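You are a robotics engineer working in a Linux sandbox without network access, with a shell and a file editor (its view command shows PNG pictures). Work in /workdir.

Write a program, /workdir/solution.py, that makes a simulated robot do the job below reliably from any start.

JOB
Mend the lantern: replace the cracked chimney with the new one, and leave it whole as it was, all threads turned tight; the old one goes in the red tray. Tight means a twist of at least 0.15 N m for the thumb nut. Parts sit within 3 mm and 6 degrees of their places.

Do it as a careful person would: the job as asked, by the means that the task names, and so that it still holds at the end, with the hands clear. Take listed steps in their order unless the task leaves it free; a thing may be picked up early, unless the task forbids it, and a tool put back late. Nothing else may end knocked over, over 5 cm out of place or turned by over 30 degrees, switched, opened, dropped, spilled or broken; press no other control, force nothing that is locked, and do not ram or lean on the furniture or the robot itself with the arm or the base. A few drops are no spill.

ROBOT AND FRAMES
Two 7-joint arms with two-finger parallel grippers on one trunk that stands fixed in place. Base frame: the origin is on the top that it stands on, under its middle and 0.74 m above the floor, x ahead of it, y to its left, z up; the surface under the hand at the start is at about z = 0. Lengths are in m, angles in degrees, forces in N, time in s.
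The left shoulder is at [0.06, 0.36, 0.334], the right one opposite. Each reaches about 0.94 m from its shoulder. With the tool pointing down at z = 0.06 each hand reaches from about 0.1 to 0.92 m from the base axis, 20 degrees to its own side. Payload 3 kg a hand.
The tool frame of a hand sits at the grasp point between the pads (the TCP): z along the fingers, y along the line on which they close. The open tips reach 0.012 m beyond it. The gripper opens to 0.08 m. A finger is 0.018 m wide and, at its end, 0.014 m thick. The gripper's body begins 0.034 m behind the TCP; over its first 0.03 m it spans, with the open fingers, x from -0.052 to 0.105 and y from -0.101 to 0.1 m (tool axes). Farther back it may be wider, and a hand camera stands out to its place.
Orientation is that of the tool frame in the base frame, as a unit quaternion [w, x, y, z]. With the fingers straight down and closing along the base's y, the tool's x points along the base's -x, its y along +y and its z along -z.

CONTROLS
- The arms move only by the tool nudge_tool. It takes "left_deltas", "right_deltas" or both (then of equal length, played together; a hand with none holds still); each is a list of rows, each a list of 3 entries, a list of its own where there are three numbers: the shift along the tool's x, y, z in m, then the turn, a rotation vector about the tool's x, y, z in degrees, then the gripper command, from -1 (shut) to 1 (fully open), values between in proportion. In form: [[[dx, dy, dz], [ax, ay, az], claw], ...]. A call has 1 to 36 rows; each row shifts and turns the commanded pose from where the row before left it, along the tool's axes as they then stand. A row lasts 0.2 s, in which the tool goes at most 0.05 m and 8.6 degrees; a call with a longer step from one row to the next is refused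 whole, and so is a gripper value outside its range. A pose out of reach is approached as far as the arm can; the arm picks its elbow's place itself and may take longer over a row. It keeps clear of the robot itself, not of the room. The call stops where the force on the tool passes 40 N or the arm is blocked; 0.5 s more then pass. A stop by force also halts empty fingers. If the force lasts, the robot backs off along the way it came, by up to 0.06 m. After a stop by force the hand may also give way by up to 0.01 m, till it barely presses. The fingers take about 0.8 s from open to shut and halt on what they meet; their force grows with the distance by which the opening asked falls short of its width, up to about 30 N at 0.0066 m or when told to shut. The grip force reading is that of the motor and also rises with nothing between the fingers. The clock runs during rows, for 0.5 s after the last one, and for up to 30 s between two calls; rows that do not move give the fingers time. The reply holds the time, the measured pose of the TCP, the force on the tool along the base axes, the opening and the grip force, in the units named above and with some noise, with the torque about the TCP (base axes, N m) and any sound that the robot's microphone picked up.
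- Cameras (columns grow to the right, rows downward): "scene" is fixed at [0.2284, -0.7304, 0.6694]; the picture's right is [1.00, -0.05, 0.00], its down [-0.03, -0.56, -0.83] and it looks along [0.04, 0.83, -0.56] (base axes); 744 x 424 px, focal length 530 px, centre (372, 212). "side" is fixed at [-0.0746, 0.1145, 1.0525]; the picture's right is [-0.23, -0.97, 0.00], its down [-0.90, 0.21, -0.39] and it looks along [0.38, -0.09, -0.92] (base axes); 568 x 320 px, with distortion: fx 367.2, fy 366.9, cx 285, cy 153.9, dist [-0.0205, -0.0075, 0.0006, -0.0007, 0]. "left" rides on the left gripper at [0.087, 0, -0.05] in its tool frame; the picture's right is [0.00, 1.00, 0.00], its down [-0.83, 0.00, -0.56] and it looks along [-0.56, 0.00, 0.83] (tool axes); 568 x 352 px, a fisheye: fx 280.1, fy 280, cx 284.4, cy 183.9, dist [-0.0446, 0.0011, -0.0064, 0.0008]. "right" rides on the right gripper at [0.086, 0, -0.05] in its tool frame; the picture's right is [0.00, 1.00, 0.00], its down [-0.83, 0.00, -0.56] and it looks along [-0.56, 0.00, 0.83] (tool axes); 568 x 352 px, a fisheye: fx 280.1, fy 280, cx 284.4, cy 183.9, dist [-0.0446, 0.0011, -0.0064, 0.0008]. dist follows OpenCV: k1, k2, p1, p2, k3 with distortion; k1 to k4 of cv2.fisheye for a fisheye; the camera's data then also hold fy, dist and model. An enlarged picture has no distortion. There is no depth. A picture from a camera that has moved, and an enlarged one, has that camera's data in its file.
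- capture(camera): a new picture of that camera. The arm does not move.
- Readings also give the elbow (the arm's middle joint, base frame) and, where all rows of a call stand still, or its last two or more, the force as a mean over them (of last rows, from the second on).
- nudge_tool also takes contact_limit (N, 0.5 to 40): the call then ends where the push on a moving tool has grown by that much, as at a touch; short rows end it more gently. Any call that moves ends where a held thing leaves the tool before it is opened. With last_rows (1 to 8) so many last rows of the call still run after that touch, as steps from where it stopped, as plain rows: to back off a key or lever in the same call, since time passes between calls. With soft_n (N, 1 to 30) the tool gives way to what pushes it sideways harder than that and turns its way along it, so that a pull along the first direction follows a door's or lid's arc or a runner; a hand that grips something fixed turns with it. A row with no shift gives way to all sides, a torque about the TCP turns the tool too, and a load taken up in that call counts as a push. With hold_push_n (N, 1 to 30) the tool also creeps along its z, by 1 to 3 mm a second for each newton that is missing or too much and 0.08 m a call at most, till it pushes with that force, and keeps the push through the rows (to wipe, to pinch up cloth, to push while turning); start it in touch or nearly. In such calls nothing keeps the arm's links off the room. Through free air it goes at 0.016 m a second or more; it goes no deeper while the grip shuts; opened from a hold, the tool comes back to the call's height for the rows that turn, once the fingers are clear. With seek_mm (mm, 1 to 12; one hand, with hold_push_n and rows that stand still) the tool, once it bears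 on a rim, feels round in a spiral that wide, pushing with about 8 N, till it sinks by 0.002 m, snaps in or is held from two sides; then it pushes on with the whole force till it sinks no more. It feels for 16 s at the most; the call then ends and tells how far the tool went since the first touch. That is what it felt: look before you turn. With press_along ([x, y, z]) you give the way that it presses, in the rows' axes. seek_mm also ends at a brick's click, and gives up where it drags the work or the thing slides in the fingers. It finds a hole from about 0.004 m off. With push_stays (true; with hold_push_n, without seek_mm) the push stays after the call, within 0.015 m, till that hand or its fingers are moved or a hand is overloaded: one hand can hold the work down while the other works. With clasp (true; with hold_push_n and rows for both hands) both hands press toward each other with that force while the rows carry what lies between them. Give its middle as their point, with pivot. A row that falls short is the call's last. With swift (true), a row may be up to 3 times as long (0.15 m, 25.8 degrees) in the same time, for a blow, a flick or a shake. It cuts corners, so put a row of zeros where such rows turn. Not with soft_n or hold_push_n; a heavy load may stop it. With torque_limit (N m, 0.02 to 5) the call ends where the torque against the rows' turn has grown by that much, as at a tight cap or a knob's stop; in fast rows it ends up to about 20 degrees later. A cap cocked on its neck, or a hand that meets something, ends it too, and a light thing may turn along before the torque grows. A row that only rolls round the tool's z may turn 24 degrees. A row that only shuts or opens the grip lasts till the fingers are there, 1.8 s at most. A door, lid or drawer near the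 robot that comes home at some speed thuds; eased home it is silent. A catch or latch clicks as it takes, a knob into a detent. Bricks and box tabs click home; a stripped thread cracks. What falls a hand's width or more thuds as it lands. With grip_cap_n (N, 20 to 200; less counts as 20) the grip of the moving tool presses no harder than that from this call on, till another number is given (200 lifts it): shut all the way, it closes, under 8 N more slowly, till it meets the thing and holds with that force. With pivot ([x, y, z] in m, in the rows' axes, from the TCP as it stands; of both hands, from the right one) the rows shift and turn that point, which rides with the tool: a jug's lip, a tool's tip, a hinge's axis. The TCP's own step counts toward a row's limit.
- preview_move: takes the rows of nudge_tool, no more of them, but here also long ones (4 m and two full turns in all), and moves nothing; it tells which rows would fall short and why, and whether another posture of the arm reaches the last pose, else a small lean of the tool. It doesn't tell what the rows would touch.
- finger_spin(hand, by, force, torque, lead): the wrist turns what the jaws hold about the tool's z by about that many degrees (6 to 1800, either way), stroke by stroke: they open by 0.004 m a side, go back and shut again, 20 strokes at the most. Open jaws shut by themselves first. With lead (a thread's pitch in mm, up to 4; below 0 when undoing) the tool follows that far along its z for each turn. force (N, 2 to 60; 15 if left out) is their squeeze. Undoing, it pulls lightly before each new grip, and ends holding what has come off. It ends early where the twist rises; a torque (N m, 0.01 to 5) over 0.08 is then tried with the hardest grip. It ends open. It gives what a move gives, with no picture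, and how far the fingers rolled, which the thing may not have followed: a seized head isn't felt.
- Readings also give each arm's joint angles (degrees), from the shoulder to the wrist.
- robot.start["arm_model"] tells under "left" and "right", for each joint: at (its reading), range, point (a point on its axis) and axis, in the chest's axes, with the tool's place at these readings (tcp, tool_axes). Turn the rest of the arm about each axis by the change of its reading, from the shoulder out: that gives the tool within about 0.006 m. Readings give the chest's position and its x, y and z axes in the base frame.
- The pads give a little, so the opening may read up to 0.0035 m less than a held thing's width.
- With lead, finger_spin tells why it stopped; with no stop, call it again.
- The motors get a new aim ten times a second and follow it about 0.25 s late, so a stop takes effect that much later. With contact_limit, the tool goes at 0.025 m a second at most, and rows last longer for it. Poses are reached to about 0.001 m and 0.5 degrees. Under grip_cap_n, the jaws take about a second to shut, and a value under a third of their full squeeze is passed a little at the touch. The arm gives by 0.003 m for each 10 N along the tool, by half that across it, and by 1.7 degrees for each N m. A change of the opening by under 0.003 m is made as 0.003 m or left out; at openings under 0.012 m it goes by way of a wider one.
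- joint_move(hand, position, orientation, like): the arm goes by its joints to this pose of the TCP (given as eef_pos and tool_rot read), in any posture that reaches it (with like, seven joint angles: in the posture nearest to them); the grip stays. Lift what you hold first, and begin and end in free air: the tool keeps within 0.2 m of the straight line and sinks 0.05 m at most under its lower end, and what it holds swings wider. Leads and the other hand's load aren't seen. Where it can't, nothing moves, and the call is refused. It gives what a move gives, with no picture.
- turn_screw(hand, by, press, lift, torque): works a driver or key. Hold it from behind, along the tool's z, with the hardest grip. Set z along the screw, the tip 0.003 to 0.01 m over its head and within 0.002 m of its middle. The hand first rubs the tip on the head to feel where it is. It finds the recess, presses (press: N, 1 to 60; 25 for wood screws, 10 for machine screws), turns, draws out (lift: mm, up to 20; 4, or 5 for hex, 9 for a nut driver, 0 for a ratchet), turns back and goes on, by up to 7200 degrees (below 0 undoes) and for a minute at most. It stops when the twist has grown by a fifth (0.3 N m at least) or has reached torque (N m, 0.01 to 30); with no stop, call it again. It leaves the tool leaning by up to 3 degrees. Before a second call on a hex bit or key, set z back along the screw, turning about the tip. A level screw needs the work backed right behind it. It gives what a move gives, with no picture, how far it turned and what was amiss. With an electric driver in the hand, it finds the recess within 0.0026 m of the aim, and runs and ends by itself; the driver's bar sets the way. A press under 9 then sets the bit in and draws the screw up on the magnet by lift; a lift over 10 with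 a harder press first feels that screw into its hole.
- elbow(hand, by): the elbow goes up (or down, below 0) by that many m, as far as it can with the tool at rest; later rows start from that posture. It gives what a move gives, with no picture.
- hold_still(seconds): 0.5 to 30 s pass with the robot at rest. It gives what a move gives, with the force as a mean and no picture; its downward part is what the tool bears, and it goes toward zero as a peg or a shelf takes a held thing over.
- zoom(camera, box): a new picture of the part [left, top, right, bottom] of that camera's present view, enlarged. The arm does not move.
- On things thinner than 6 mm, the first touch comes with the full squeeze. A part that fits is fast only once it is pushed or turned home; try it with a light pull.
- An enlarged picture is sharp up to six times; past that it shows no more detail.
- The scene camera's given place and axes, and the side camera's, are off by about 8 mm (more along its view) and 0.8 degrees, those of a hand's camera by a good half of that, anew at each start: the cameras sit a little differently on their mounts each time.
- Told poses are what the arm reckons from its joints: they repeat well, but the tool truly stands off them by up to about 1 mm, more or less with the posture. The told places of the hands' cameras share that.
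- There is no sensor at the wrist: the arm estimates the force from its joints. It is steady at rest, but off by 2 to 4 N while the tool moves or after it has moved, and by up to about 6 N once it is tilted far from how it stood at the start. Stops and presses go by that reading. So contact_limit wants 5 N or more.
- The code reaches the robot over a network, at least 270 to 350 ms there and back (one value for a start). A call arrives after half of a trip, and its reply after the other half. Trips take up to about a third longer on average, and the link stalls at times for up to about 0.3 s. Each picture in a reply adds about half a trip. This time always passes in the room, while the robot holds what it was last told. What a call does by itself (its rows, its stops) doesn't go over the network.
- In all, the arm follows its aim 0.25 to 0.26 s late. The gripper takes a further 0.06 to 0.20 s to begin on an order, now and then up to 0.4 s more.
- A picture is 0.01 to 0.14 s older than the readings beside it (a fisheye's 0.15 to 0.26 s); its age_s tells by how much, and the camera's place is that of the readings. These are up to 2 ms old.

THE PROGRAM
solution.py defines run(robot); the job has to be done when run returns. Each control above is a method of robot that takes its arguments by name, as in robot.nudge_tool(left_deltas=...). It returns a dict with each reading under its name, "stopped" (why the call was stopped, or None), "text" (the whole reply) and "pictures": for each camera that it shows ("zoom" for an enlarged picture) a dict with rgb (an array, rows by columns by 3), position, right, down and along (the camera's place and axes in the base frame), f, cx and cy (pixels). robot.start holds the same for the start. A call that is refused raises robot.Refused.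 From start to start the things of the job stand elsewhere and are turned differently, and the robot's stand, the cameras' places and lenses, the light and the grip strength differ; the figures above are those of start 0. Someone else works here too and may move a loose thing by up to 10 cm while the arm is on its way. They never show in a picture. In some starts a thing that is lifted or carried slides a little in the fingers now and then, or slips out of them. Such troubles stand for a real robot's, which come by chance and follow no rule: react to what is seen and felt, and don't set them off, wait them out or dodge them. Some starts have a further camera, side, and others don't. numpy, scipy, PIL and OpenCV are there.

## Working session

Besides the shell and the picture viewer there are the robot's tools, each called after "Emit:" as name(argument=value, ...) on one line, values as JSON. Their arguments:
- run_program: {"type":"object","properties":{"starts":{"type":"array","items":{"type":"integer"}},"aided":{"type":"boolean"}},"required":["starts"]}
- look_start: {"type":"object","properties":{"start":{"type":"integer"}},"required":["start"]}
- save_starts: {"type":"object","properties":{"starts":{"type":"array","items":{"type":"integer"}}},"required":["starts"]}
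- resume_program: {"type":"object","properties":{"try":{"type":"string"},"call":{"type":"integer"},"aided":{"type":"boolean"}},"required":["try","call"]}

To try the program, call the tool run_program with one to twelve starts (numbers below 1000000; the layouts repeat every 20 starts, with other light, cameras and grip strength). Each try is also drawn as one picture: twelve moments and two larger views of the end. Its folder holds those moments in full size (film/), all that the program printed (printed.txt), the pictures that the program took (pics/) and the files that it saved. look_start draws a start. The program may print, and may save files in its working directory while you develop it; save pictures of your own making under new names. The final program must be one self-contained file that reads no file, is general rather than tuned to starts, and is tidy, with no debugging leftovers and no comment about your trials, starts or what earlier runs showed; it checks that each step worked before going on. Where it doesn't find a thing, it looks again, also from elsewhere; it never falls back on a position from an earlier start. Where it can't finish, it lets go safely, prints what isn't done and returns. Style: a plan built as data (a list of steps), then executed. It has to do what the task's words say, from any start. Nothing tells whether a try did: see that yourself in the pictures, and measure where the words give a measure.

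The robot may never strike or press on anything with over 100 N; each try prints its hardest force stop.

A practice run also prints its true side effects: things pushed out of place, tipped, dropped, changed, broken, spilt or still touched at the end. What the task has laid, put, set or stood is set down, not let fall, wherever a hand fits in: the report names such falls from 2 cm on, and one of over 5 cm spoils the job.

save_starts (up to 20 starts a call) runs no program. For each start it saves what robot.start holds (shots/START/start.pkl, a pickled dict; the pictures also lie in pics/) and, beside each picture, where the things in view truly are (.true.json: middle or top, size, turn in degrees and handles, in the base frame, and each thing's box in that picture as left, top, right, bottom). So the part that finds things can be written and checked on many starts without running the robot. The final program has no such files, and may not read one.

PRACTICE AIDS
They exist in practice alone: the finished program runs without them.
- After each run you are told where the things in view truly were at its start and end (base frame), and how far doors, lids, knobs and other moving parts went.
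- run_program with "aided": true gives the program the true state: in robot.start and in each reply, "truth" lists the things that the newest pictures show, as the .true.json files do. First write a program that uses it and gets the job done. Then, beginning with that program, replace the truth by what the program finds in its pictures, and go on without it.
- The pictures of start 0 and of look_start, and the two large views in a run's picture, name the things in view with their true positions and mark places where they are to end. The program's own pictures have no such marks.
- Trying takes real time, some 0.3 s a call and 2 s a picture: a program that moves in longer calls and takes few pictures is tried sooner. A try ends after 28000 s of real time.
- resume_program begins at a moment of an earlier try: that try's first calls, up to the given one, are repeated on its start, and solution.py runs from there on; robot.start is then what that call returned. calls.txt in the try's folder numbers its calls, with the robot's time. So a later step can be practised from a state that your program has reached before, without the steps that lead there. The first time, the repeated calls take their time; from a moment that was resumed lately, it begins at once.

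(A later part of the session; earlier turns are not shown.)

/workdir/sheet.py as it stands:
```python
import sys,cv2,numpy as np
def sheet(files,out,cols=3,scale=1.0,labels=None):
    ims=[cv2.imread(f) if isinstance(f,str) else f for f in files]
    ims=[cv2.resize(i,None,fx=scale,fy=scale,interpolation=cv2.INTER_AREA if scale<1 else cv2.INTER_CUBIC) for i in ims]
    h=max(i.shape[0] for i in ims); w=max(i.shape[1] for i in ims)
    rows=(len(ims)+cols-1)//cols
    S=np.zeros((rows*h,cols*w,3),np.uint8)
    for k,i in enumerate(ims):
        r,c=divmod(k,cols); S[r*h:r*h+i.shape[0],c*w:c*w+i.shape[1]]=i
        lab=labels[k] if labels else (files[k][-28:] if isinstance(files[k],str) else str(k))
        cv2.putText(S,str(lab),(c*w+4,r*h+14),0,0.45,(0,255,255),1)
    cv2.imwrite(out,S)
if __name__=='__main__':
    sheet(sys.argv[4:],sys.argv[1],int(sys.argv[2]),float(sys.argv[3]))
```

```bash
cd /workdir; ls -R runs/002_start9; cut -c1-900 runs/002_start9/printed.txt | head -60; cat runs/002_start9/calls.txt
```

```text
runs/002_start9:
calls.txt
film
film.png
pics
printed.txt
solution.py

runs/002_start9/film:
00_0s.png
01_0s.png
02_0s.png
03_0s.png
04_0s.png
05_0s.png
06_4s.png
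07_4s.png
08_4s.png
09_4s.png
10_4s.png
11_4s.png

runs/002_start9/pics:
000_left.json
000_left.png
000_right.json
000_right.png
000_scene.json
000_scene.png
000_side.json
000_side.png
001_zoom.json
001_zoom.png
002_zoom.json
002_zoom.png
003_zoom.json
003_zoom.png
004_zoom.json
004_zoom.png
005_zoom.json
005_zoom.png
[{'name': 'lantern foot', 'centre': [0.274, 0.017, 0.077], 'size': [0.15, 0.1, 0.153], 'yaw': -82.0, 'tilt': 0, 'foot_top_z': [0.0, 0.153]}, {'name': 'new chimney', 'centre': [0.343, -0.227, 0.067], 'size': [0.058, 0.057, 0.123], 'yaw': -74.0, 'tilt': 0, 'foot_top_z': [0.005, 0.128]}, {'name': 'lantern hood', 'centre': [0.274, 0.017, 0.179], 'size': [0.144, 0.07, 0.074], 'yaw': -82.0, 'tilt': 0, 'foot_top_z': [0.142, 0.216]}, {'name': 'thumb nut', 'centre': [0.265, 0.073, 0.153], 'size': [0.024, 0.024, 0.014], 'yaw': -82.0, 'tilt': 0, 'foot_top_z': [0.146, 0.16]}, {'name': 'thumb nut', 'centre': [0.282, -0.038, 0.153], 'size': [0.024, 0.024, 0.014], 'yaw': -82.0, 'tilt': 0, 'foot_top_z': [0.146, 0.16]}, {'name': 'cracked chimney', 'centre': [0.274, 0.017, 0.08], 'size': [0.058, 0.057, 0.123], 'yaw': -82.0, 'tilt': 0, 'foot_top_z': [0.018, 0.141]}, {'name': 'red tray', 'top': [0.349, 0.27
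['Refused', 'start']
2.99 times; it has an f, cx and cy of its own
{'zoom': {'position': array([-0.0922,  0.0109,  0.8845]), 'right': array([ 0.1588, -0.9873,  0.    ]), 'down': array([-0.8753, -0.1408, -0.4626]), 'along': array([ 0.4567,  0.0735, -0.8866]), 'f': 1029.1, 'cx': 300.3, 'cy': 489.7, 'age_s': 0.032, 'rgb': (424, 744, 3)}}
2.60 times; it has an f, cx and cy of its own
{'zoom': {'position': array([ 0.5195, -0.2466,  0.4406]), 'right': array([ 2.0e-04,  1.0e+00, -1.1e-03]), 'down': array([8.271e-01, 5.000e-04, 5.620e-01]), 'along': array([ 0.562 , -0.0011, -0.8271]), 'f': 728.6, 'cx': 285.1, 'cy': 310.3, 'age_s': 0.208, 'rgb': (568, 568, 3)}}
t: 3.5
left_eef_pos: [0.4629, 0.2906, 0.4151]
left_tool_rot: [-0.001, 0.001, 1.0, 0.001]
left_ft_force: [-0.3, 1.6, -1.0]
left_wrist_torque: [-0.04, 0.23, -0.25]
left_finger_gap: 0.0802
left_finger_force: 0.1
left_joint angles: [6.8, -27.1, 2.6, 133.7, 1.1, 73.5, 8.7]
left_elbow: [-0.0108, 0.3648, 0.6531]
right_eef_pos: [0.6065, -0.2464, 0.3906]
right_tool_rot: [0.0, 0.0, 1.0, 0.0]
right_ft_force: [-0.1, 0.1, 0.1]
right_wrist_torque: [-0.03, 0.0, 0.01]
right_finger_gap: 0.0802
right_finger_force: 0.1
right_joint angles: [6.9, -0.2, 4.9, 110.1, 0.0, 70.2, 11.8]
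right_elbow: [0.1389, -0.3431, 0.6498]
left joints allow a turn about the tool's z of: [280.0, -170.0]
chest position: [-0.0002, -0.0001, 0.334]
chest axes: [[1.0, 0.0, 0.0], [0.0, 1.0, 0.0], [0.0, 0.0, 1.0]]
head pan, tilt: [9.1, 62.4]
dict_keys(['stopped', 'text', 't', 'left_eef_pos', 'left_tool_rot', 'left_ft_force', 'left_wrist_torque', 'left_finger_gap', 'left_finger_force', 'left_joint angles', 'left_elbow', 'right_eef_pos', 'right_tool_rot', 'right_ft_force', 'right_wrist_torque', 'right_finger_gap', 'right_finger_force', 'right_joint angles', 'right_elbow', "left joints allow a turn about the tool's z of", 'chest position', 'chest axes', 'head pan, tilt', 'truth', 'pictures'])
dict_keys([])
{'stopped': None, 'text': 'left hand would fall short: row 2 (row 2: the arm would meet the other arm; short by 0.42 m and 0.0 degrees; no clear posture reaches the last pose from here)', 'left hand would fall short': 'row 2 (row 2: the arm would meet the other arm; short by 0.42 m and 0.0 degrees; no clear posture reaches the last pose from here)', 'truth': [{'name': 'lantern foot', 'centre': [0.274, 0.017, 0.077], 'size': [0.15, 0.1, 0.153], 'yaw': -82.0, 'tilt': 0, 'foot_top_z': [0.0, 0.153]}, {'name': 'new chimney', 'centre': [0.343, -0.227, 0.067], 'size': [0.058, 0.057, 0.123], 'yaw': -74.0, 'tilt': 0, 'foot_top_z': [0.005, 0.128]}, {'name': 'lantern hood', 'centre': [0.274, 0.017, 0.179], 'size': [0.144, 0.07, 0.074], 'yaw': -82.0, 'tilt': 0, 'foot_top_z': [0.142, 0.216]}, {'name': 'thumb nut', 'centre': [0.265, 0.073, 0.153], 'size': [0.024, 0.024, 0.014], 'yaw': -82.0, 'tilt': 0
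1 0.2 s zoom
2 0.7 s zoom
3 1.2 s zoom
4 1.7 s zoom
5 2.2 s zoom
6 3.5 s nudge_tool
7 3.8 s preview_move
```

```bash
cd /workdir; python3 sheet.py v/a.png 2 1.0 runs/002_start9/pics/00[1-4]_zoom.png
```

```text
(no output)
```

View /workdir/v/a.png

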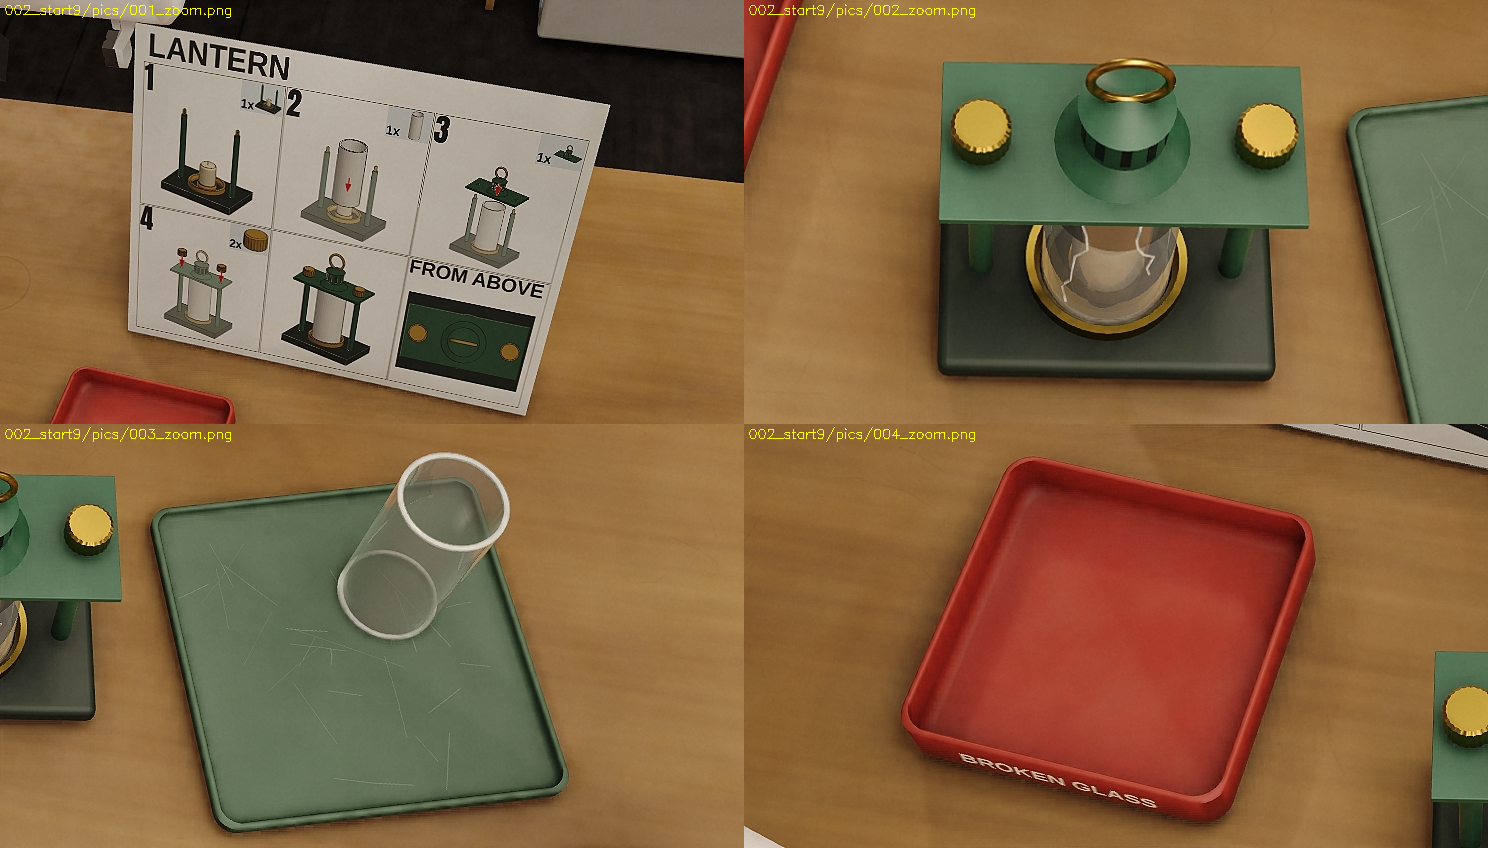

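```bash
cd /workdir; mkdir -p dev; cat > dev/base.py <<'E'
import numpy as np, cv2, pickle, os
from scipy.spatial.transform import Rotation as Rot
np.set_printoptions(precision=4,suppress=True,linewidth=200)
def down(yaw):
    return Rot.from_euler('z',yaw,degrees=True).as_matrix()@np.diag([-1.,1,-1])
def q2R(q): return Rot.from_quat([q[1],q[2],q[3],q[0]]).as_matrix()
def R2q(R):
    x,y,z,w=Rot.from_matrix(R).as_quat(); return [w,x,y,z]
def yaw_of(R): return np.degrees(np.arctan2(-R[1,0],-R[0,0]))
class Bot:
    def __init__(s,robot):
        s.r=robot; s.last=robot.start; s.grip={h:float(np.clip(robot.start[h+'_finger_gap']/0.04-1,-1,1)) for h in('left','right')}; s.n=0
    def up(s,r):
        if 'left_eef_pos' in r: s.last=r
        return r
    def pose(s,h): return np.array(s.last[h+'_eef_pos']),q2R(s.last[h+'_tool_rot'])
    def show(s,h,tag=''):
        r=s.last; p,R=s.pose(h)
        print(f"{tag:10s} t={r['t']} {h} p={p} yaw={yaw_of(R):.1f} z={R[:2,2]} F={r[h+'_ft_force']} T={r[h+'_wrist_torque']} gap={r[h+'_finger_gap']} gf={r[h+'_finger_force']} stop={r['stopped']}",{k:v for k,v in r.items() if not k.startswith(('left_','right_','chest','head','truth','pict','text','stopped','t','arm_m'))})
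    def rows(s,h,p1,R1,step=0.04,turn=7,grip=None,frm=None):
        p0,R0=frm or s.pose(h); g=s.grip[h] if grip is None else grip
        rv=Rot.from_matrix(R0.T@R1).as_rotvec(degrees=True)
        n=max(1,int(np.ceil(max(np.linalg.norm(p1-p0)/step,np.linalg.norm(rv)/turn))))
        out=[];R=R0
        for i in range(n):
            out.append([(R.T@(p1-p0)/n).tolist(),(rv/n).tolist(),g]); R=R@Rot.from_rotvec(rv/n,degrees=True).as_matrix()
        return out
    def play(s,h,rows,**k):
        for i in range(0,len(rows),36):
            r=s.up(s.r.nudge_tool(**{h+'_deltas':rows[i:i+36]},**k))
            s.grip[h]=rows[i:i+36][-1][2]
            if r['stopped']: break
        return r
    def go(s,h,p,R=None,step=0.04,turn=7,grip=None,tag='go',**k):
        if R is None: R=s.pose(h)[1]
        elif np.isscalar(R): R=down(R)
        r=s.play(h,s.rows(h,np.array(p,float),R,step,turn,grip),**k); s.show(h,tag); return r
    def jaw(s,h,gap,**k):
        r=s.play(h,[[[0,0,0],[0,0,0],float(np.clip(gap/0.04-1,-1,1))]],**k); s.show(h,'jaw'); return r
    def keep(s,r,name):
        pic=list(r['pictures'].values())[0]
        pickle.dump(dict(pic=pic,state={k:v for k,v in s.last.items() if k!='pictures'},truth=r.get('truth')),open(f'{name}.pkl','wb')); return pic
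    def cap(s,cam,name=None):
        s.n+=1; return s.keep(s.r.capture(camera=cam),name or f'c{s.n:03d}')
    def zoom(s,cam,box,name=None):
        s.n+=1; return s.keep(s.r.zoom(camera=cam,box=[int(v) for v in box]),name or f'c{s.n:03d}')
def project(c,P):
    P=np.asarray(P,float)-c['position']; x,y,z=P@c['right'],P@c['down'],P@c['along']
    if c.get('model')=='fisheye':
        r=np.hypot(x,y)+1e-12; t=np.arctan2(r,z); k=c['dist']; d=t*(1+k[0]*t**2+k[1]*t**4+k[2]*t**6+k[3]*t**8)
        return np.stack([c['f']*d*x/r+c['cx'],c['fy']*d*y/r+c['cy']],-1)
    return np.stack([c['f']*x/z+c['cx'],c.get('fy',c['f'])*y/z+c['cy']],-1)
def things(r,name): return [t for t in r['truth'] if t['name']==name and 'centre' in t]
def truth(r):
    for t in r['truth']:
        if 'centre' in t and 'leaf' not in t['name'] and 'tray' not in t['name']: print('      ',t['name'],t['centre'],t['yaw'],t['tilt'],t['foot_top_z'])
E
cat > dev/e1.py <<'E'
def run(robot):
    b=Bot(robot); print(os.getcwd())
    L=np.array(things(robot.start,'lantern foot')[0]['centre']); yaw=things(robot.start,'lantern foot')[0]['yaw']
    sc=robot.start['pictures']['scene']
    b.go('left',[0.35,0.27,0.40],0)
    # right hand looks at the lantern from the side, tilted
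    R=Rot.from_euler('z',90,degrees=True).as_matrix()@Rot.from_euler('y',-35,degrees=True).as_matrix()@down(0)
    b.go('right',[0.274,-0.15,0.36],90)
    b.go('right',[0.274,-0.13,0.22],R)
    c=b.cap('right')
    u=project(c,[L[0],L[1],0.17]); b.zoom('right',[u[0]-60,u[1]-60,u[0]+60,u[1]+60])
    u=project(c,[L[0],L[1],0.06]); b.zoom('right',[u[0]-60,u[1]-60,u[0]+60,u[1]+60])
    b.go('left',[0.274,0.16,0.30],0)
    c=b.cap('right')
    u=project(c,[0.25,0.16,0.34]); b.zoom('right',[u[0]-90,max(0,u[1]-90),u[0]+90,u[1]+90])
    b.go('left',[0.274,0.16,0.30],-90)
    c=b.cap('right')
    u=project(c,[0.274,0.16,0.34]); b.zoom('right',[u[0]-90,max(0,u[1]-90),u[0]+90,u[1]+90])
    b.cap('left')
E
cat dev/base.py dev/e1.py > solution.py
```

```text
(no output)
```

Emit:
run_program(starts=[9], aided=true)

```text
start 9: the program crashed; ended at 12 s after 9 calls; force stops 0; side effects: none; picture: runs/003_start9/film.png
truly, at the start (base frame, m): lantern foot middle [0.274, 0.017, 0.077], turned -82.0 degrees; new chimney middle [0.343, -0.227, 0.067], turned -74.0 degrees; lantern hood middle [0.274, 0.017, 0.179], turned -82.0 degrees; thumb nut middle [0.265, 0.073, 0.153], turned -82.0 degrees; thumb nut middle [0.282, -0.038, 0.153], turned -82.0 degrees; cracked chimney middle [0.274, 0.017, 0.08], turned -82.0 degrees; red tray top [0.349, 0.271, 0.005], turned -95.0 degrees; lantern leaflet middle [0.582, 0.096, 0.133], turned -95.0 degrees; red tray middle [0.349, 0.271, 0.015], turned -95.0 degrees
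truly, at the end (base frame, m): lantern foot middle [0.274, 0.017, 0.077], turned -82.0 degrees; new chimney middle [0.343, -0.227, 0.067], turned -74.0 degrees; lantern hood middle [0.274, 0.017, 0.179], turned -82.0 degrees; thumb nut middle [0.265, 0.073, 0.153], turned -82.0 degrees; thumb nut middle [0.282, -0.038, 0.153], turned -82.0 degrees; cracked chimney middle [0.274, 0.017, 0.08], turned -82.0 degrees; red tray top [0.349, 0.271, 0.005], turned -95.0 degrees; spares tray middle [0.305, -0.206, 0.006], turned -74.0 degrees; red tray middle [0.349, 0.271, 0.015], turned -95.0 degrees; lantern leaflet middle [0.582, 0.096, 0.133], turned -95.0 degrees
/workdir/runs/003_start9
go         t=1.3 left p=[0.3499 0.2702 0.3993] yaw=-0.0 z=[0.002 0.004] F=[-0.7, 3.0, 1.0] T=[-0.1, 0.06, -0.07] gap=0.0802 gf=0.1 stop=None {"left joints allow a turn about the tool's z of": [290.0, -140.0]}
go         t=4.7 right p=[ 0.2737 -0.1499  0.3592] yaw=90.1 z=[0.0042 0.0014] F=[1.1, 1.1, -1.1] T=[-0.14, 0.11, 0.07] gap=0.0802 gf=0.0 stop=None {"right joints allow a turn about the tool's z of": [220.0, -220.0]}
go         t=7.2 right p=[ 0.2749 -0.1317  0.2356] yaw=89.9 z=[-0.0041  0.5112] F=[-0.7, 2.2, -0.6] T=[-0.27, 0.01, -0.14] gap=0.0802 gf=0.0 stop=None {'right hand out of reach, approached as far as the arm can': 'row 5 (row 5: joint 4 at its end (1 is at the shoulder); short by 0.016 m and 4.0 degrees)', "right joints allow a turn about the tool's z of": [220.0, -100.0]}
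go         t=10.7 left p=[0.2737 0.1596 0.3008] yaw=-0.0 z=[0.002 0.   ] F=[-2.5, 1.9, -1.1] T=[-0.31, -0.05, 0.03] gap=0.0802 gf=0.0 stop=None {"left joints allow a turn about the tool's z of": [310.0, -130.0]}
Traceback (most recent call last):
  File "solution.py", line 71, in run
    u=project(c,[0.25,0.16,0.34]); b.zoom('right',[u[0]-90,max(0,u[1]-90),u[0]+90,u[1]+90])
                                   ~~~~~~^^^^^^^^^^^^^^^^^^^^^^^^^^^^^^^^^^^^^^^^^^^^^^^^^^
  File "solution.py", line 46, in zoom
    s.n+=1; return s.keep(s.r.zoom(camera=cam,box=[int(v) for v in box]),name or f'c{s.n:03d}')
                          ~~~~~~~~^^^^^^^^^^^^^^^^^^^^^^^^^^^^^^^^^^^^^^
Refused: 465 is not a number from 0 to 352
```

```bash
cd /workdir; ls runs/003_start9/pics; python3 sheet.py v/a.png 2 1.3 runs/003_start9/pics/00[1-4]*.png
```

```text
000_left.json
000_left.png
000_right.json
000_right.png
000_scene.json
000_scene.png
000_side.json
000_side.png
005_right.json
005_right.png
006_zoom.json
006_zoom.png
007_zoom.json
007_zoom.png
009_right.json
009_right.png[ WARN:0@0.007] global loadsave.cpp:275 findDecoder imread_('runs/003_start9/pics/00[1-4]*.png'): can't open/read file: check file path/integrity
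Traceback (most recent call last):
  File "/workdir/sheet.py", line 14, in <module>
    sheet(sys.argv[4:],sys.argv[1],int(sys.argv[2]),float(sys.argv[3]))
    ~~~~~^^^^^^^^^^^^^^^^^^^^^^^^^^^^^^^^^^^^^^^^^^^^^^^^^^^^^^^^^^^^^^
  File "/workdir/sheet.py", line 4, in sheet
    ims=[cv2.resize(i,None,fx=scale,fy=scale,interpolation=cv2.INTER_AREA if scale<1 else cv2.INTER_CUBIC) for i in ims]
         ~~~~~~~~~~^^^^^^^^^^^^^^^^^^^^^^^^^^^^^^^^^^^^^^^^^^^^^^^^^^^^^^^^^^^^^^^^^^^^^^^^^^^^^^^^^^^^^^^
cv2.error: OpenCV(4.12.0) /io/opencv/modules/imgproc/src/resize.cpp:4208: error: (-215:Assertion failed) !ssize.empty() in function 'resize'
```

View /workdir/v/a.png

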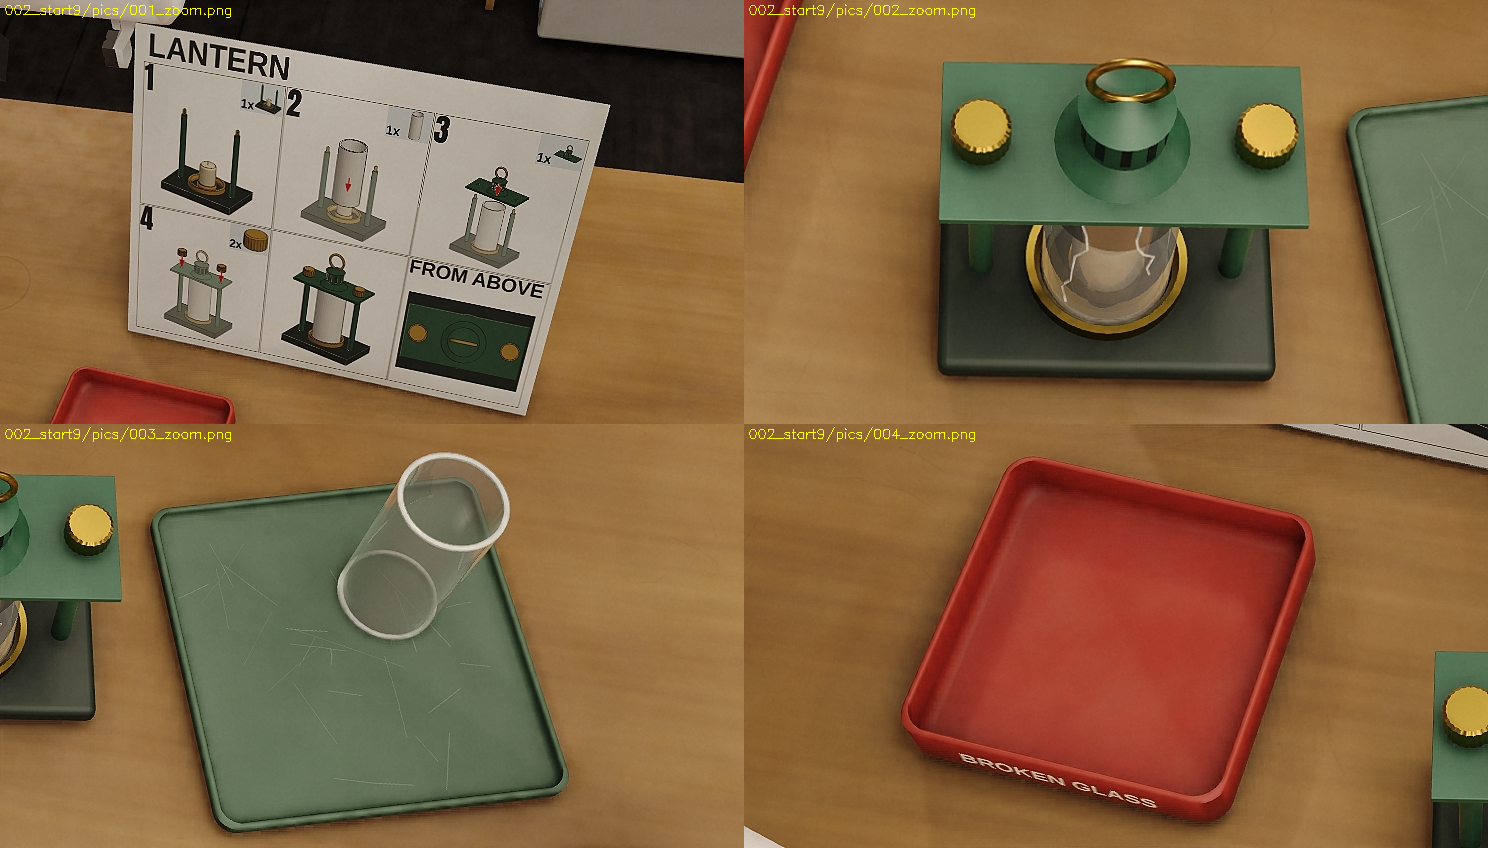

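```bash
cd /workdir; python3 sheet.py v/a.png 2 1.3 runs/003_start9/pics/00[5-9]*.png
```

```text
(no output)
```

View /workdir/v/a.png

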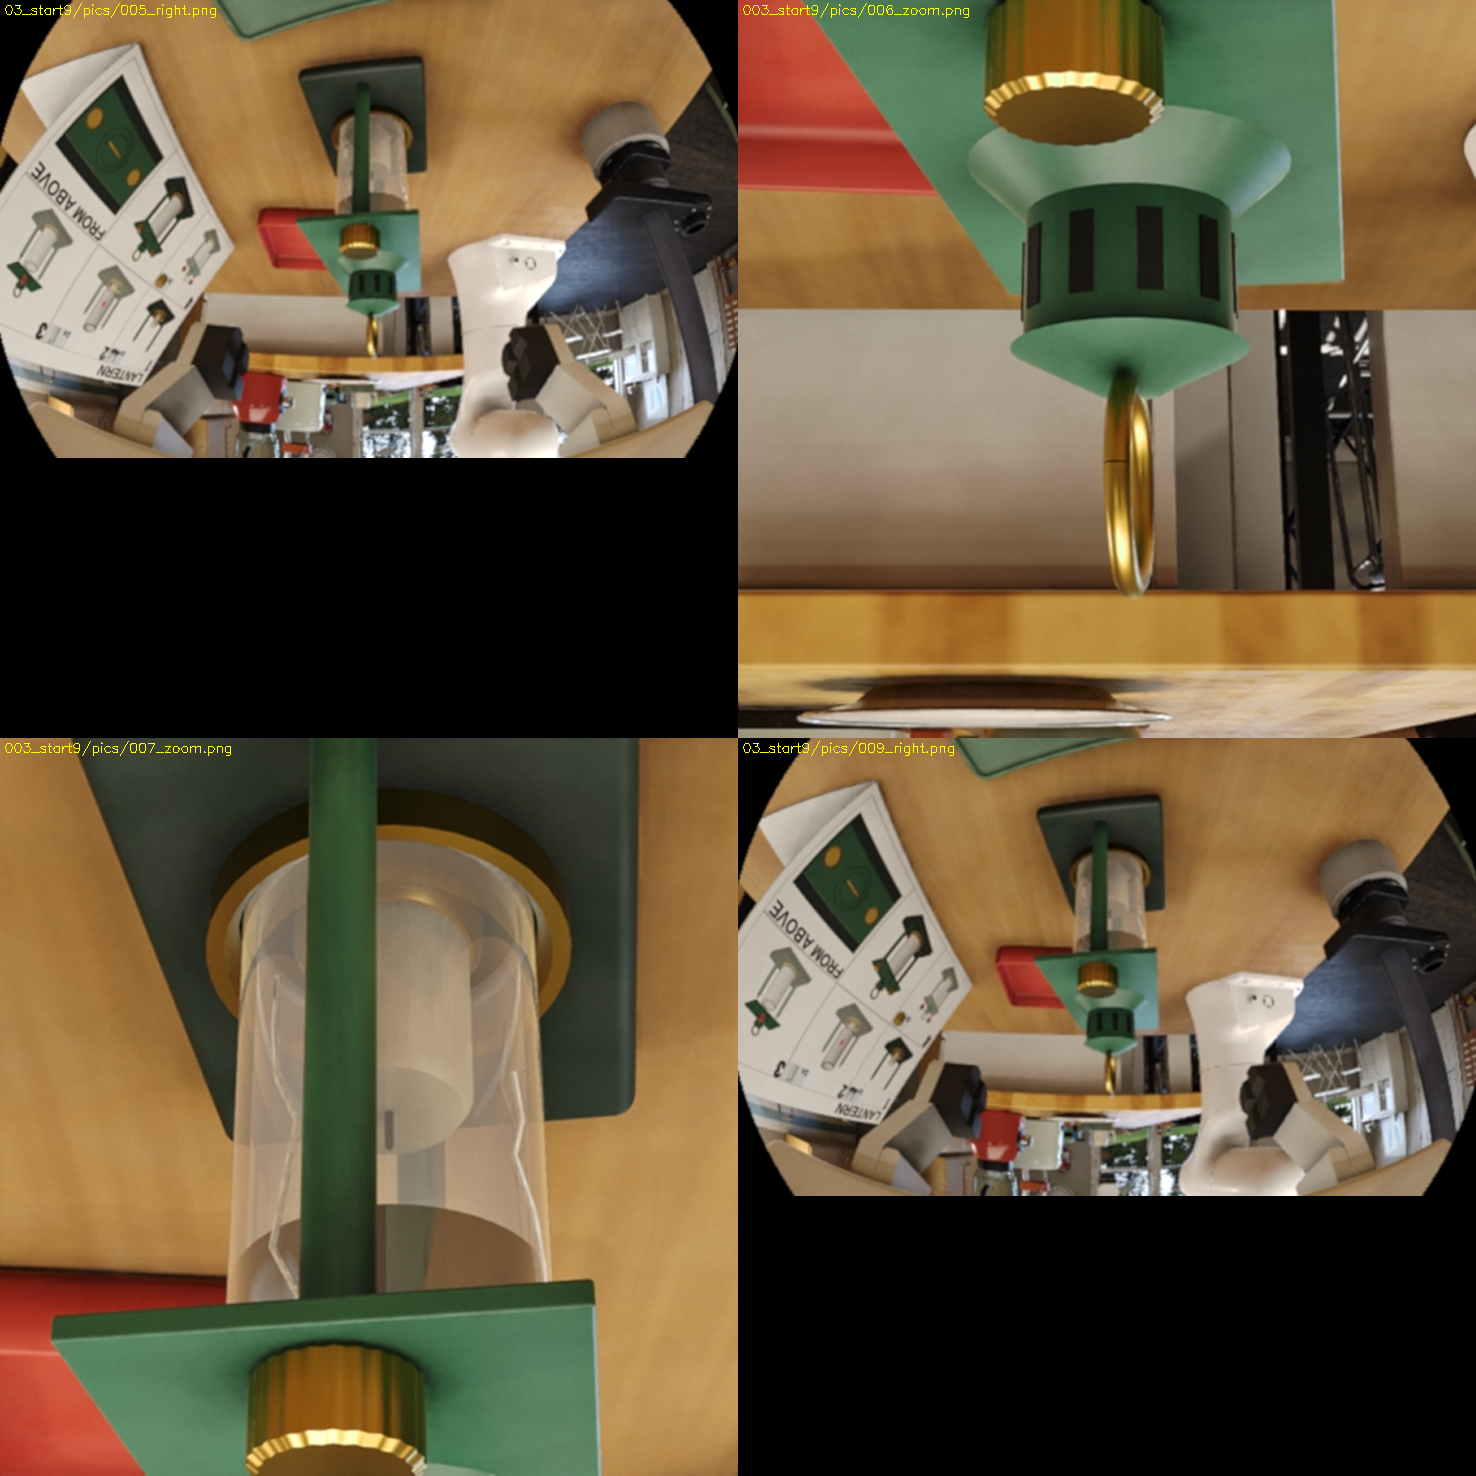

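```bash
cd /workdir; python3 - <<'E'
s=open('dev/base.py').read()
s+='''
def zoom_at(b,cam,P,half,name=None):
    if cam in('left','right'):
        p,R=b.pose(cam); c=dict(b.r.start['pictures'][cam]); p0=np.array(b.r.start[cam+'_eef_pos']); R0=q2R(b.r.start[cam+'_tool_rot'])
        D=R@R0.T; c['position']=p+D@(c['position']-p0)
        for k in('right','down','along'): c[k]=D@c[k]
    else: c=b.r.start['pictures'][cam]
    u=project(c,P); H,W=c['rgb'].shape[:2]
    u=np.clip(u,[half,half],[W-half,H-half])
    return b.zoom(cam,[u[0]-half,u[1]-half,u[0]+half,u[1]+half],name)
'''
open('dev/base.py','w').write(s)
E
cat > dev/e1.py <<'E'
def run(robot):
    b=Bot(robot)
    L=np.array(things(robot.start,'lantern foot')[0]['centre']); yaw=things(robot.start,'lantern foot')[0]['yaw']
    ax=np.array([np.cos(np.radians(yaw)),np.sin(np.radians(yaw)),0]); print(yaw)
    # nut on the right side; camera outside: tool x = +ax  -> psi = yaw+180
    N=L+0.056*ax; psi=(yaw+180+180)%360-180
    b.go('left',[0.5,0.3,0.40],0)
    b.go('right',[N[0],N[1],0.33],psi,grip=0)
    zoom_at(b,'right',[N[0],N[1],0.16],50)
    b.go('right',[N[0],N[1],0.21],psi,step=0.02)
    zoom_at(b,'scene',[N[0],N[1],0.2],60)
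    b.cap('right')
    b.go('right',[N[0],N[1],0.161],psi,step=0.005,contact_limit=6)
    zoom_at(b,'scene',[N[0],N[1],0.2],60)
    b.cap('right')
    zoom_at(b,'right',[N[0],N[1],0.16],70)
    truth(b.last)
E
cat dev/base.py dev/e1.py > solution.py
```

```text
(no output)
```

Emit:
run_program(starts=[1,4], aided=true)

```text
start 1: the program ran to its end; ended at 16 s after 10 calls; force stops 0; side effects: lant hood is still touched; picture: runs/004_start1/film.png
truly, at the start (base frame, m): lantern foot middle [0.403, 0.014, 0.077], turned 72.0 degrees; new chimney middle [0.4, 0.274, 0.067], turned 94.0 degrees; lantern hood middle [0.403, 0.014, 0.179], turned 72.0 degrees; thumb nut middle [0.385, -0.039, 0.153], turned 72.0 degrees; thumb nut middle [0.42, 0.067, 0.153], turned 72.0 degrees; cracked chimney middle [0.403, 0.014, 0.08], turned 72.0 degrees; red tray top [0.415, -0.243, 0.005], turned 91.0 degrees; spares tray middle [0.432, 0.247, 0.006], turned 94.0 degrees; red tray middle [0.415, -0.243, 0.015], turned 91.0 degrees
truly, at the end (base frame, m): lantern foot middle [0.403, 0.014, 0.077], turned 72.0 degrees; new chimney middle [0.4, 0.274, 0.067], turned 94.0 degrees; lantern hood middle [0.403, 0.014, 0.179], turned 72.0 degrees; thumb nut middle [0.385, -0.039, 0.153], turned 72.0 degrees; thumb nut middle [0.42, 0.067, 0.153], turned 72.0 degrees; cracked chimney middle [0.403, 0.014, 0.08], turned 72.0 degrees; red tray top [0.415, -0.243, 0.005], turned 91.0 degrees; spares tray middle [0.432, 0.247, 0.006], turned 94.0 degrees; lantern leaflet middle [0.192, -0.058, 0.133], turned 85.0 degrees; red tray middle [0.415, -0.243, 0.015], turned 91.0 degrees
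72.0
go         t=1.2 left p=[0.4998 0.3002 0.4002] yaw=0.0 z=[ 0.002 -0.002] F=[-0.6, -1.0, 0.3] T=[0.21, 0.04, -0.17] gap=0.08 gf=0.0 stop=None {"left joints allow a turn about the tool's z of": [270.0, -120.0]}
go         t=7.4 right p=[0.423  0.0652 0.3308] yaw=-107.5 z=[ 0.0024 -0.0032] F=[1.9, -2.3, -1.2] T=[0.4, 0.13, -0.3] gap=0.04 gf=0.0 stop=None {"right joints allow a turn about the tool's z of": [0.0, -360.0]}
go         t=10.2 right p=[0.42   0.0681 0.2101] yaw=-107.7 z=[-0.002 -0.004] F=[1.1, -0.1, 0.8] T=[0.04, 0.09, -0.15] gap=0.04 gf=0.0 stop=None {"right joints allow a turn about the tool's z of": [0.0, -360.0]}
go         t=14.2 right p=[0.4199 0.067  0.1678] yaw=-107.8 z=[-0.0063  0.0053] F=[2.4, -0.4, 0.1] T=[-0.05, 0.39, -0.15] gap=0.04 gf=0.0 stop=stopped in row 10 (right hand): the force on the tool changed by as much as was asked; the commanded pose now lies on the row's line, as far along as the tool got {"right joints allow a turn about the tool's z of": [0.0, -360.0]}
       lantern foot [0.403, 0.014, 0.077] 72.0 0 [0.0, 0.153]
       new chimney [0.4, 0.274, 0.067] 94.0 0 [0.005, 0.128]
       lantern hood [0.403, 0.014, 0.179] 72.0 0 [0.142, 0.216]
       thumb nut [0.385, -0.039, 0.153] 72.0 0 [0.146, 0.16]
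       thumb nut [0.42, 0.067, 0.153] 72.0 0 [0.146, 0.16]
       cracked chimney [0.403, 0.014, 0.08] 72.0 0 [0.018, 0.141]

start 4: the program ran to its end; ended at 12 s after 10 calls; force stops 0; side effects: lant hood is still touched; picture: runs/004_start4/film.png
truly, at the start (base frame, m): lantern foot middle [0.308, 0.038, 0.077], turned -119.0 degrees; new chimney middle [0.308, -0.207, 0.067], turned -92.0 degrees; lantern hood middle [0.308, 0.038, 0.179], turned -119.0 degrees; thumb nut middle [0.335, 0.087, 0.153], turned -119.0 degrees; thumb nut middle [0.281, -0.011, 0.153], turned -119.0 degrees; cracked chimney middle [0.308, 0.038, 0.08], turned -119.0 degrees; red tray top [0.277, 0.324, 0.005], turned -85.0 degrees; lantern leaflet middle [0.529, 0.047, 0.133], turned -82.0 degrees
truly, at the end (base frame, m): lantern foot middle [0.308, 0.038, 0.077], turned -119.0 degrees; new chimney middle [0.308, -0.207, 0.067], turned -92.0 degrees; lantern hood middle [0.308, 0.038, 0.179], turned -119.0 degrees; thumb nut middle [0.335, 0.087, 0.153], turned -119.0 degrees; thumb nut middle [0.281, -0.011, 0.153], turned -119.0 degrees; cracked chimney middle [0.308, 0.038, 0.08], turned -119.0 degrees; red tray top [0.277, 0.324, 0.005], turned -85.0 degrees; spares tray middle [0.279, -0.176, 0.006], turned -92.0 degrees; lantern leaflet middle [0.529, 0.047, 0.133], turned -82.0 degrees; red tray middle [0.277, 0.324, 0.015], turned -85.0 degrees
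-119.0
go         t=1.1 left p=[0.5003 0.3002 0.4003] yaw=-0.0 z=[0. 0.] F=[-0.6, 0.1, 0.4] T=[0.06, -0.1, 0.1] gap=0.0801 gf=0.1 stop=None {"left joints allow a turn about the tool's z of": [270.0, -120.0]}
go         t=4.1 right p=[ 0.2807 -0.0113  0.3297] yaw=61.1 z=[-0.001   0.0017] F=[0.1, 1.2, 1.0] T=[-0.05, -0.19, -0.23] gap=0.04 gf=0.1 stop=None {"right joints allow a turn about the tool's z of": [160.0, -210.0]}
go         t=6.6 right p=[ 0.2807 -0.0111  0.2091] yaw=61.1 z=[-0.001   0.0017] F=[-0.6, 0.6, 0.9] T=[-0.06, -0.13, -0.31] gap=0.04 gf=0.3 stop=None {"right joints allow a turn about the tool's z of": [160.0, -210.0]}
go         t=10.7 right p=[ 0.2816 -0.0105  0.1668] yaw=60.9 z=[0.0052 0.003 ] F=[-1.3, -0.2, 3.2] T=[0.19, -0.25, -0.31] gap=0.04 gf=0.0 stop=stopped in row 10 (right hand): the force on the tool changed by as much as was asked; the commanded pose now lies on the row's line, as far along as the tool got {"right joints allow a turn about the tool's z of": [130.0, -200.0]}
       lantern foot [0.308, 0.038, 0.077] -119.0 0 [0.0, 0.153]
       new chimney [0.308, -0.207, 0.067] -92.0 0 [0.005, 0.128]
       lantern hood [0.308, 0.038, 0.179] -119.0 0 [0.142, 0.216]
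       thumb nut [0.335, 0.087, 0.153] -119.0 0 [0.146, 0.16]
       thumb nut [0.281, -0.011, 0.153] -119.0 0 [0.146, 0.16]
       cracked chimney [0.308, 0.038, 0.08] -119.0 0 [0.018, 0.141]
```

```bash
cd /workdir; ls runs/004_start4/pics; python3 sheet.py v/a.png 3 1.0 runs/004_start4/pics/0{05,08}_zoom.png runs/004_start1/pics/008_zoom.png  runs/004_start4/pics/0{03,10}_zoom.png runs/004_start4/pics/009_right.png
```

```text
000_left.json
000_left.png
000_right.json
000_right.png
000_scene.json
000_scene.png
000_side.json
000_side.png
003_zoom.json
003_zoom.png
006_zoom.json
006_zoom.png
007_right.json
007_right.png
009_zoom.json
009_zoom.png
010_right.json
010_right.png
011_zoom.json
011_zoom.png[ WARN:0@0.008] global loadsave.cpp:275 findDecoder imread_('runs/004_start4/pics/005_zoom.png'): can't open/read file: check file path/integrity
[ WARN:0@0.008] global loadsave.cpp:275 findDecoder imread_('runs/004_start4/pics/008_zoom.png'): can't open/read file: check file path/integrity
[ WARN:0@0.008] global loadsave.cpp:275 findDecoder imread_('runs/004_start1/pics/008_zoom.png'): can't open/read file: check file path/integrity
[ WARN:0@0.017] global loadsave.cpp:275 findDecoder imread_('runs/004_start4/pics/010_zoom.png'): can't open/read file: check file path/integrity
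[ WARN:0@0.017] global loadsave.cpp:275 findDecoder imread_('runs/004_start4/pics/009_right.png'): can't open/read file: check file path/integrity
Traceback (most recent call last):
  File "/workdir/sheet.py", line 14, in <module>
    sheet(sys.argv[4:],sys.argv[1],int(sys.argv[2]),float(sys.argv[3]))
    ~~~~~^^^^^^^^^^^^^^^^^^^^^^^^^^^^^^^^^^^^^^^^^^^^^^^^^^^^^^^^^^^^^^
  File "/workdir/sheet.py", line 4, in sheet
    ims=[cv2.resize(i,None,fx=scale,fy=scale,interpolation=cv2.INTER_AREA if scale<1 else cv2.INTER_CUBIC) for i in ims]
         ~~~~~~~~~~^^^^^^^^^^^^^^^^^^^^^^^^^^^^^^^^^^^^^^^^^^^^^^^^^^^^^^^^^^^^^^^^^^^^^^^^^^^^^^^^^^^^^^^
cv2.error: OpenCV(4.12.0) /io/opencv/modules/imgproc/src/resize.cpp:4208: error: (-215:Assertion failed) !ssize.empty() in function 'resize'
```

View /workdir/v/a.png

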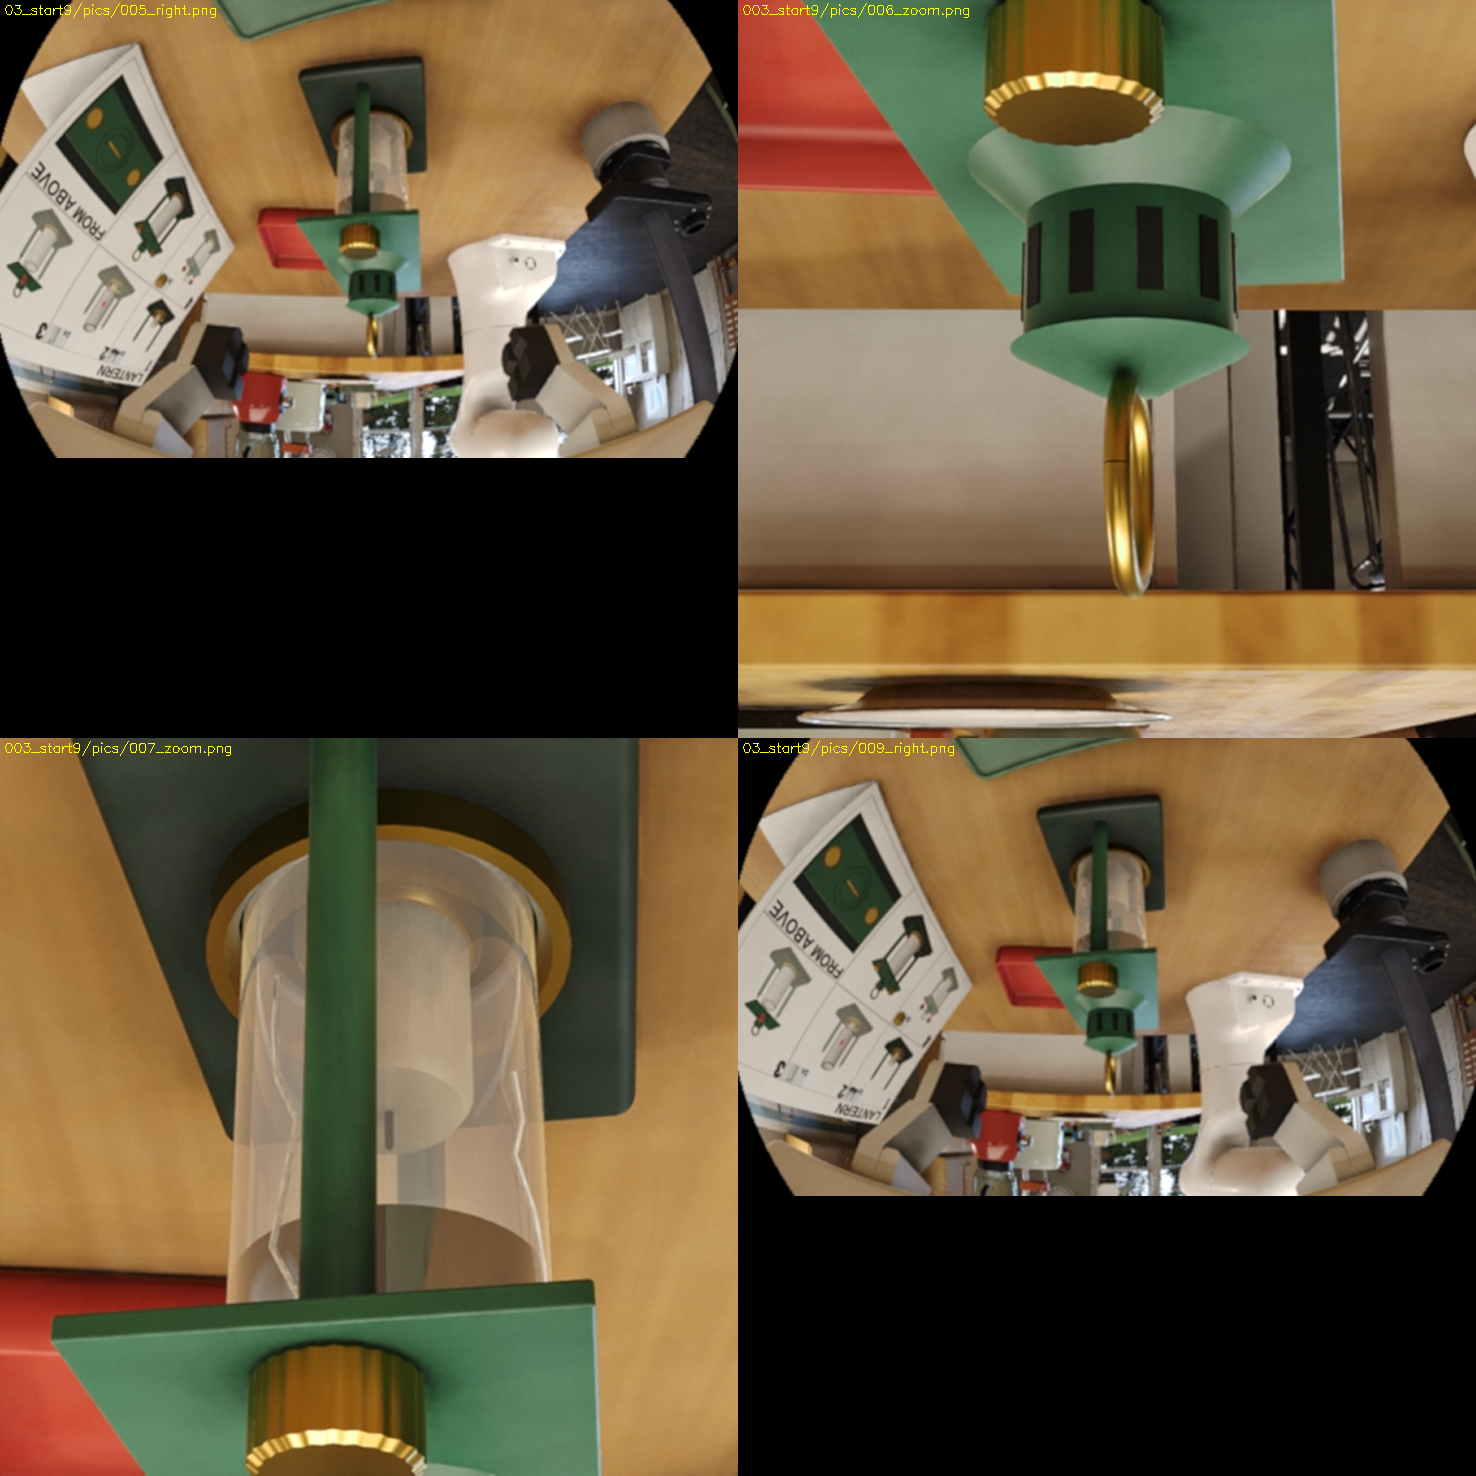

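```bash
cd /workdir; cat > sh.py <<'E'
import sys,glob,os
from sheet import sheet
# usage: sh.py cols scale rundir [indices of the program's pictures...]
if os.path.exists('v/a.png'): os.remove('v/a.png')
cols,scale=int(sys.argv[1]),float(sys.argv[2]); out=[]; cur=None; used=True
for a in sys.argv[3:]:
    if 'start' in a:
        if not used: out+=cur
        cur=[f for f in sorted(glob.glob(f'runs/{a}/pics/*.png')) if '/000_' not in f]; used=False
    elif a.startswith('#'): out+=[f for f in cur if int(os.path.basename(f).split('_')[0])==int(a[1:])]; used=True
    else: out.append(cur[int(a)]); used=True
if not used: out+=cur
sheet(out,'v/a.png',cols,scale)
E
python3 sh.py 2 1.0 004_start4 1 3 5 004_start1 3
```

```text
(no output)
```

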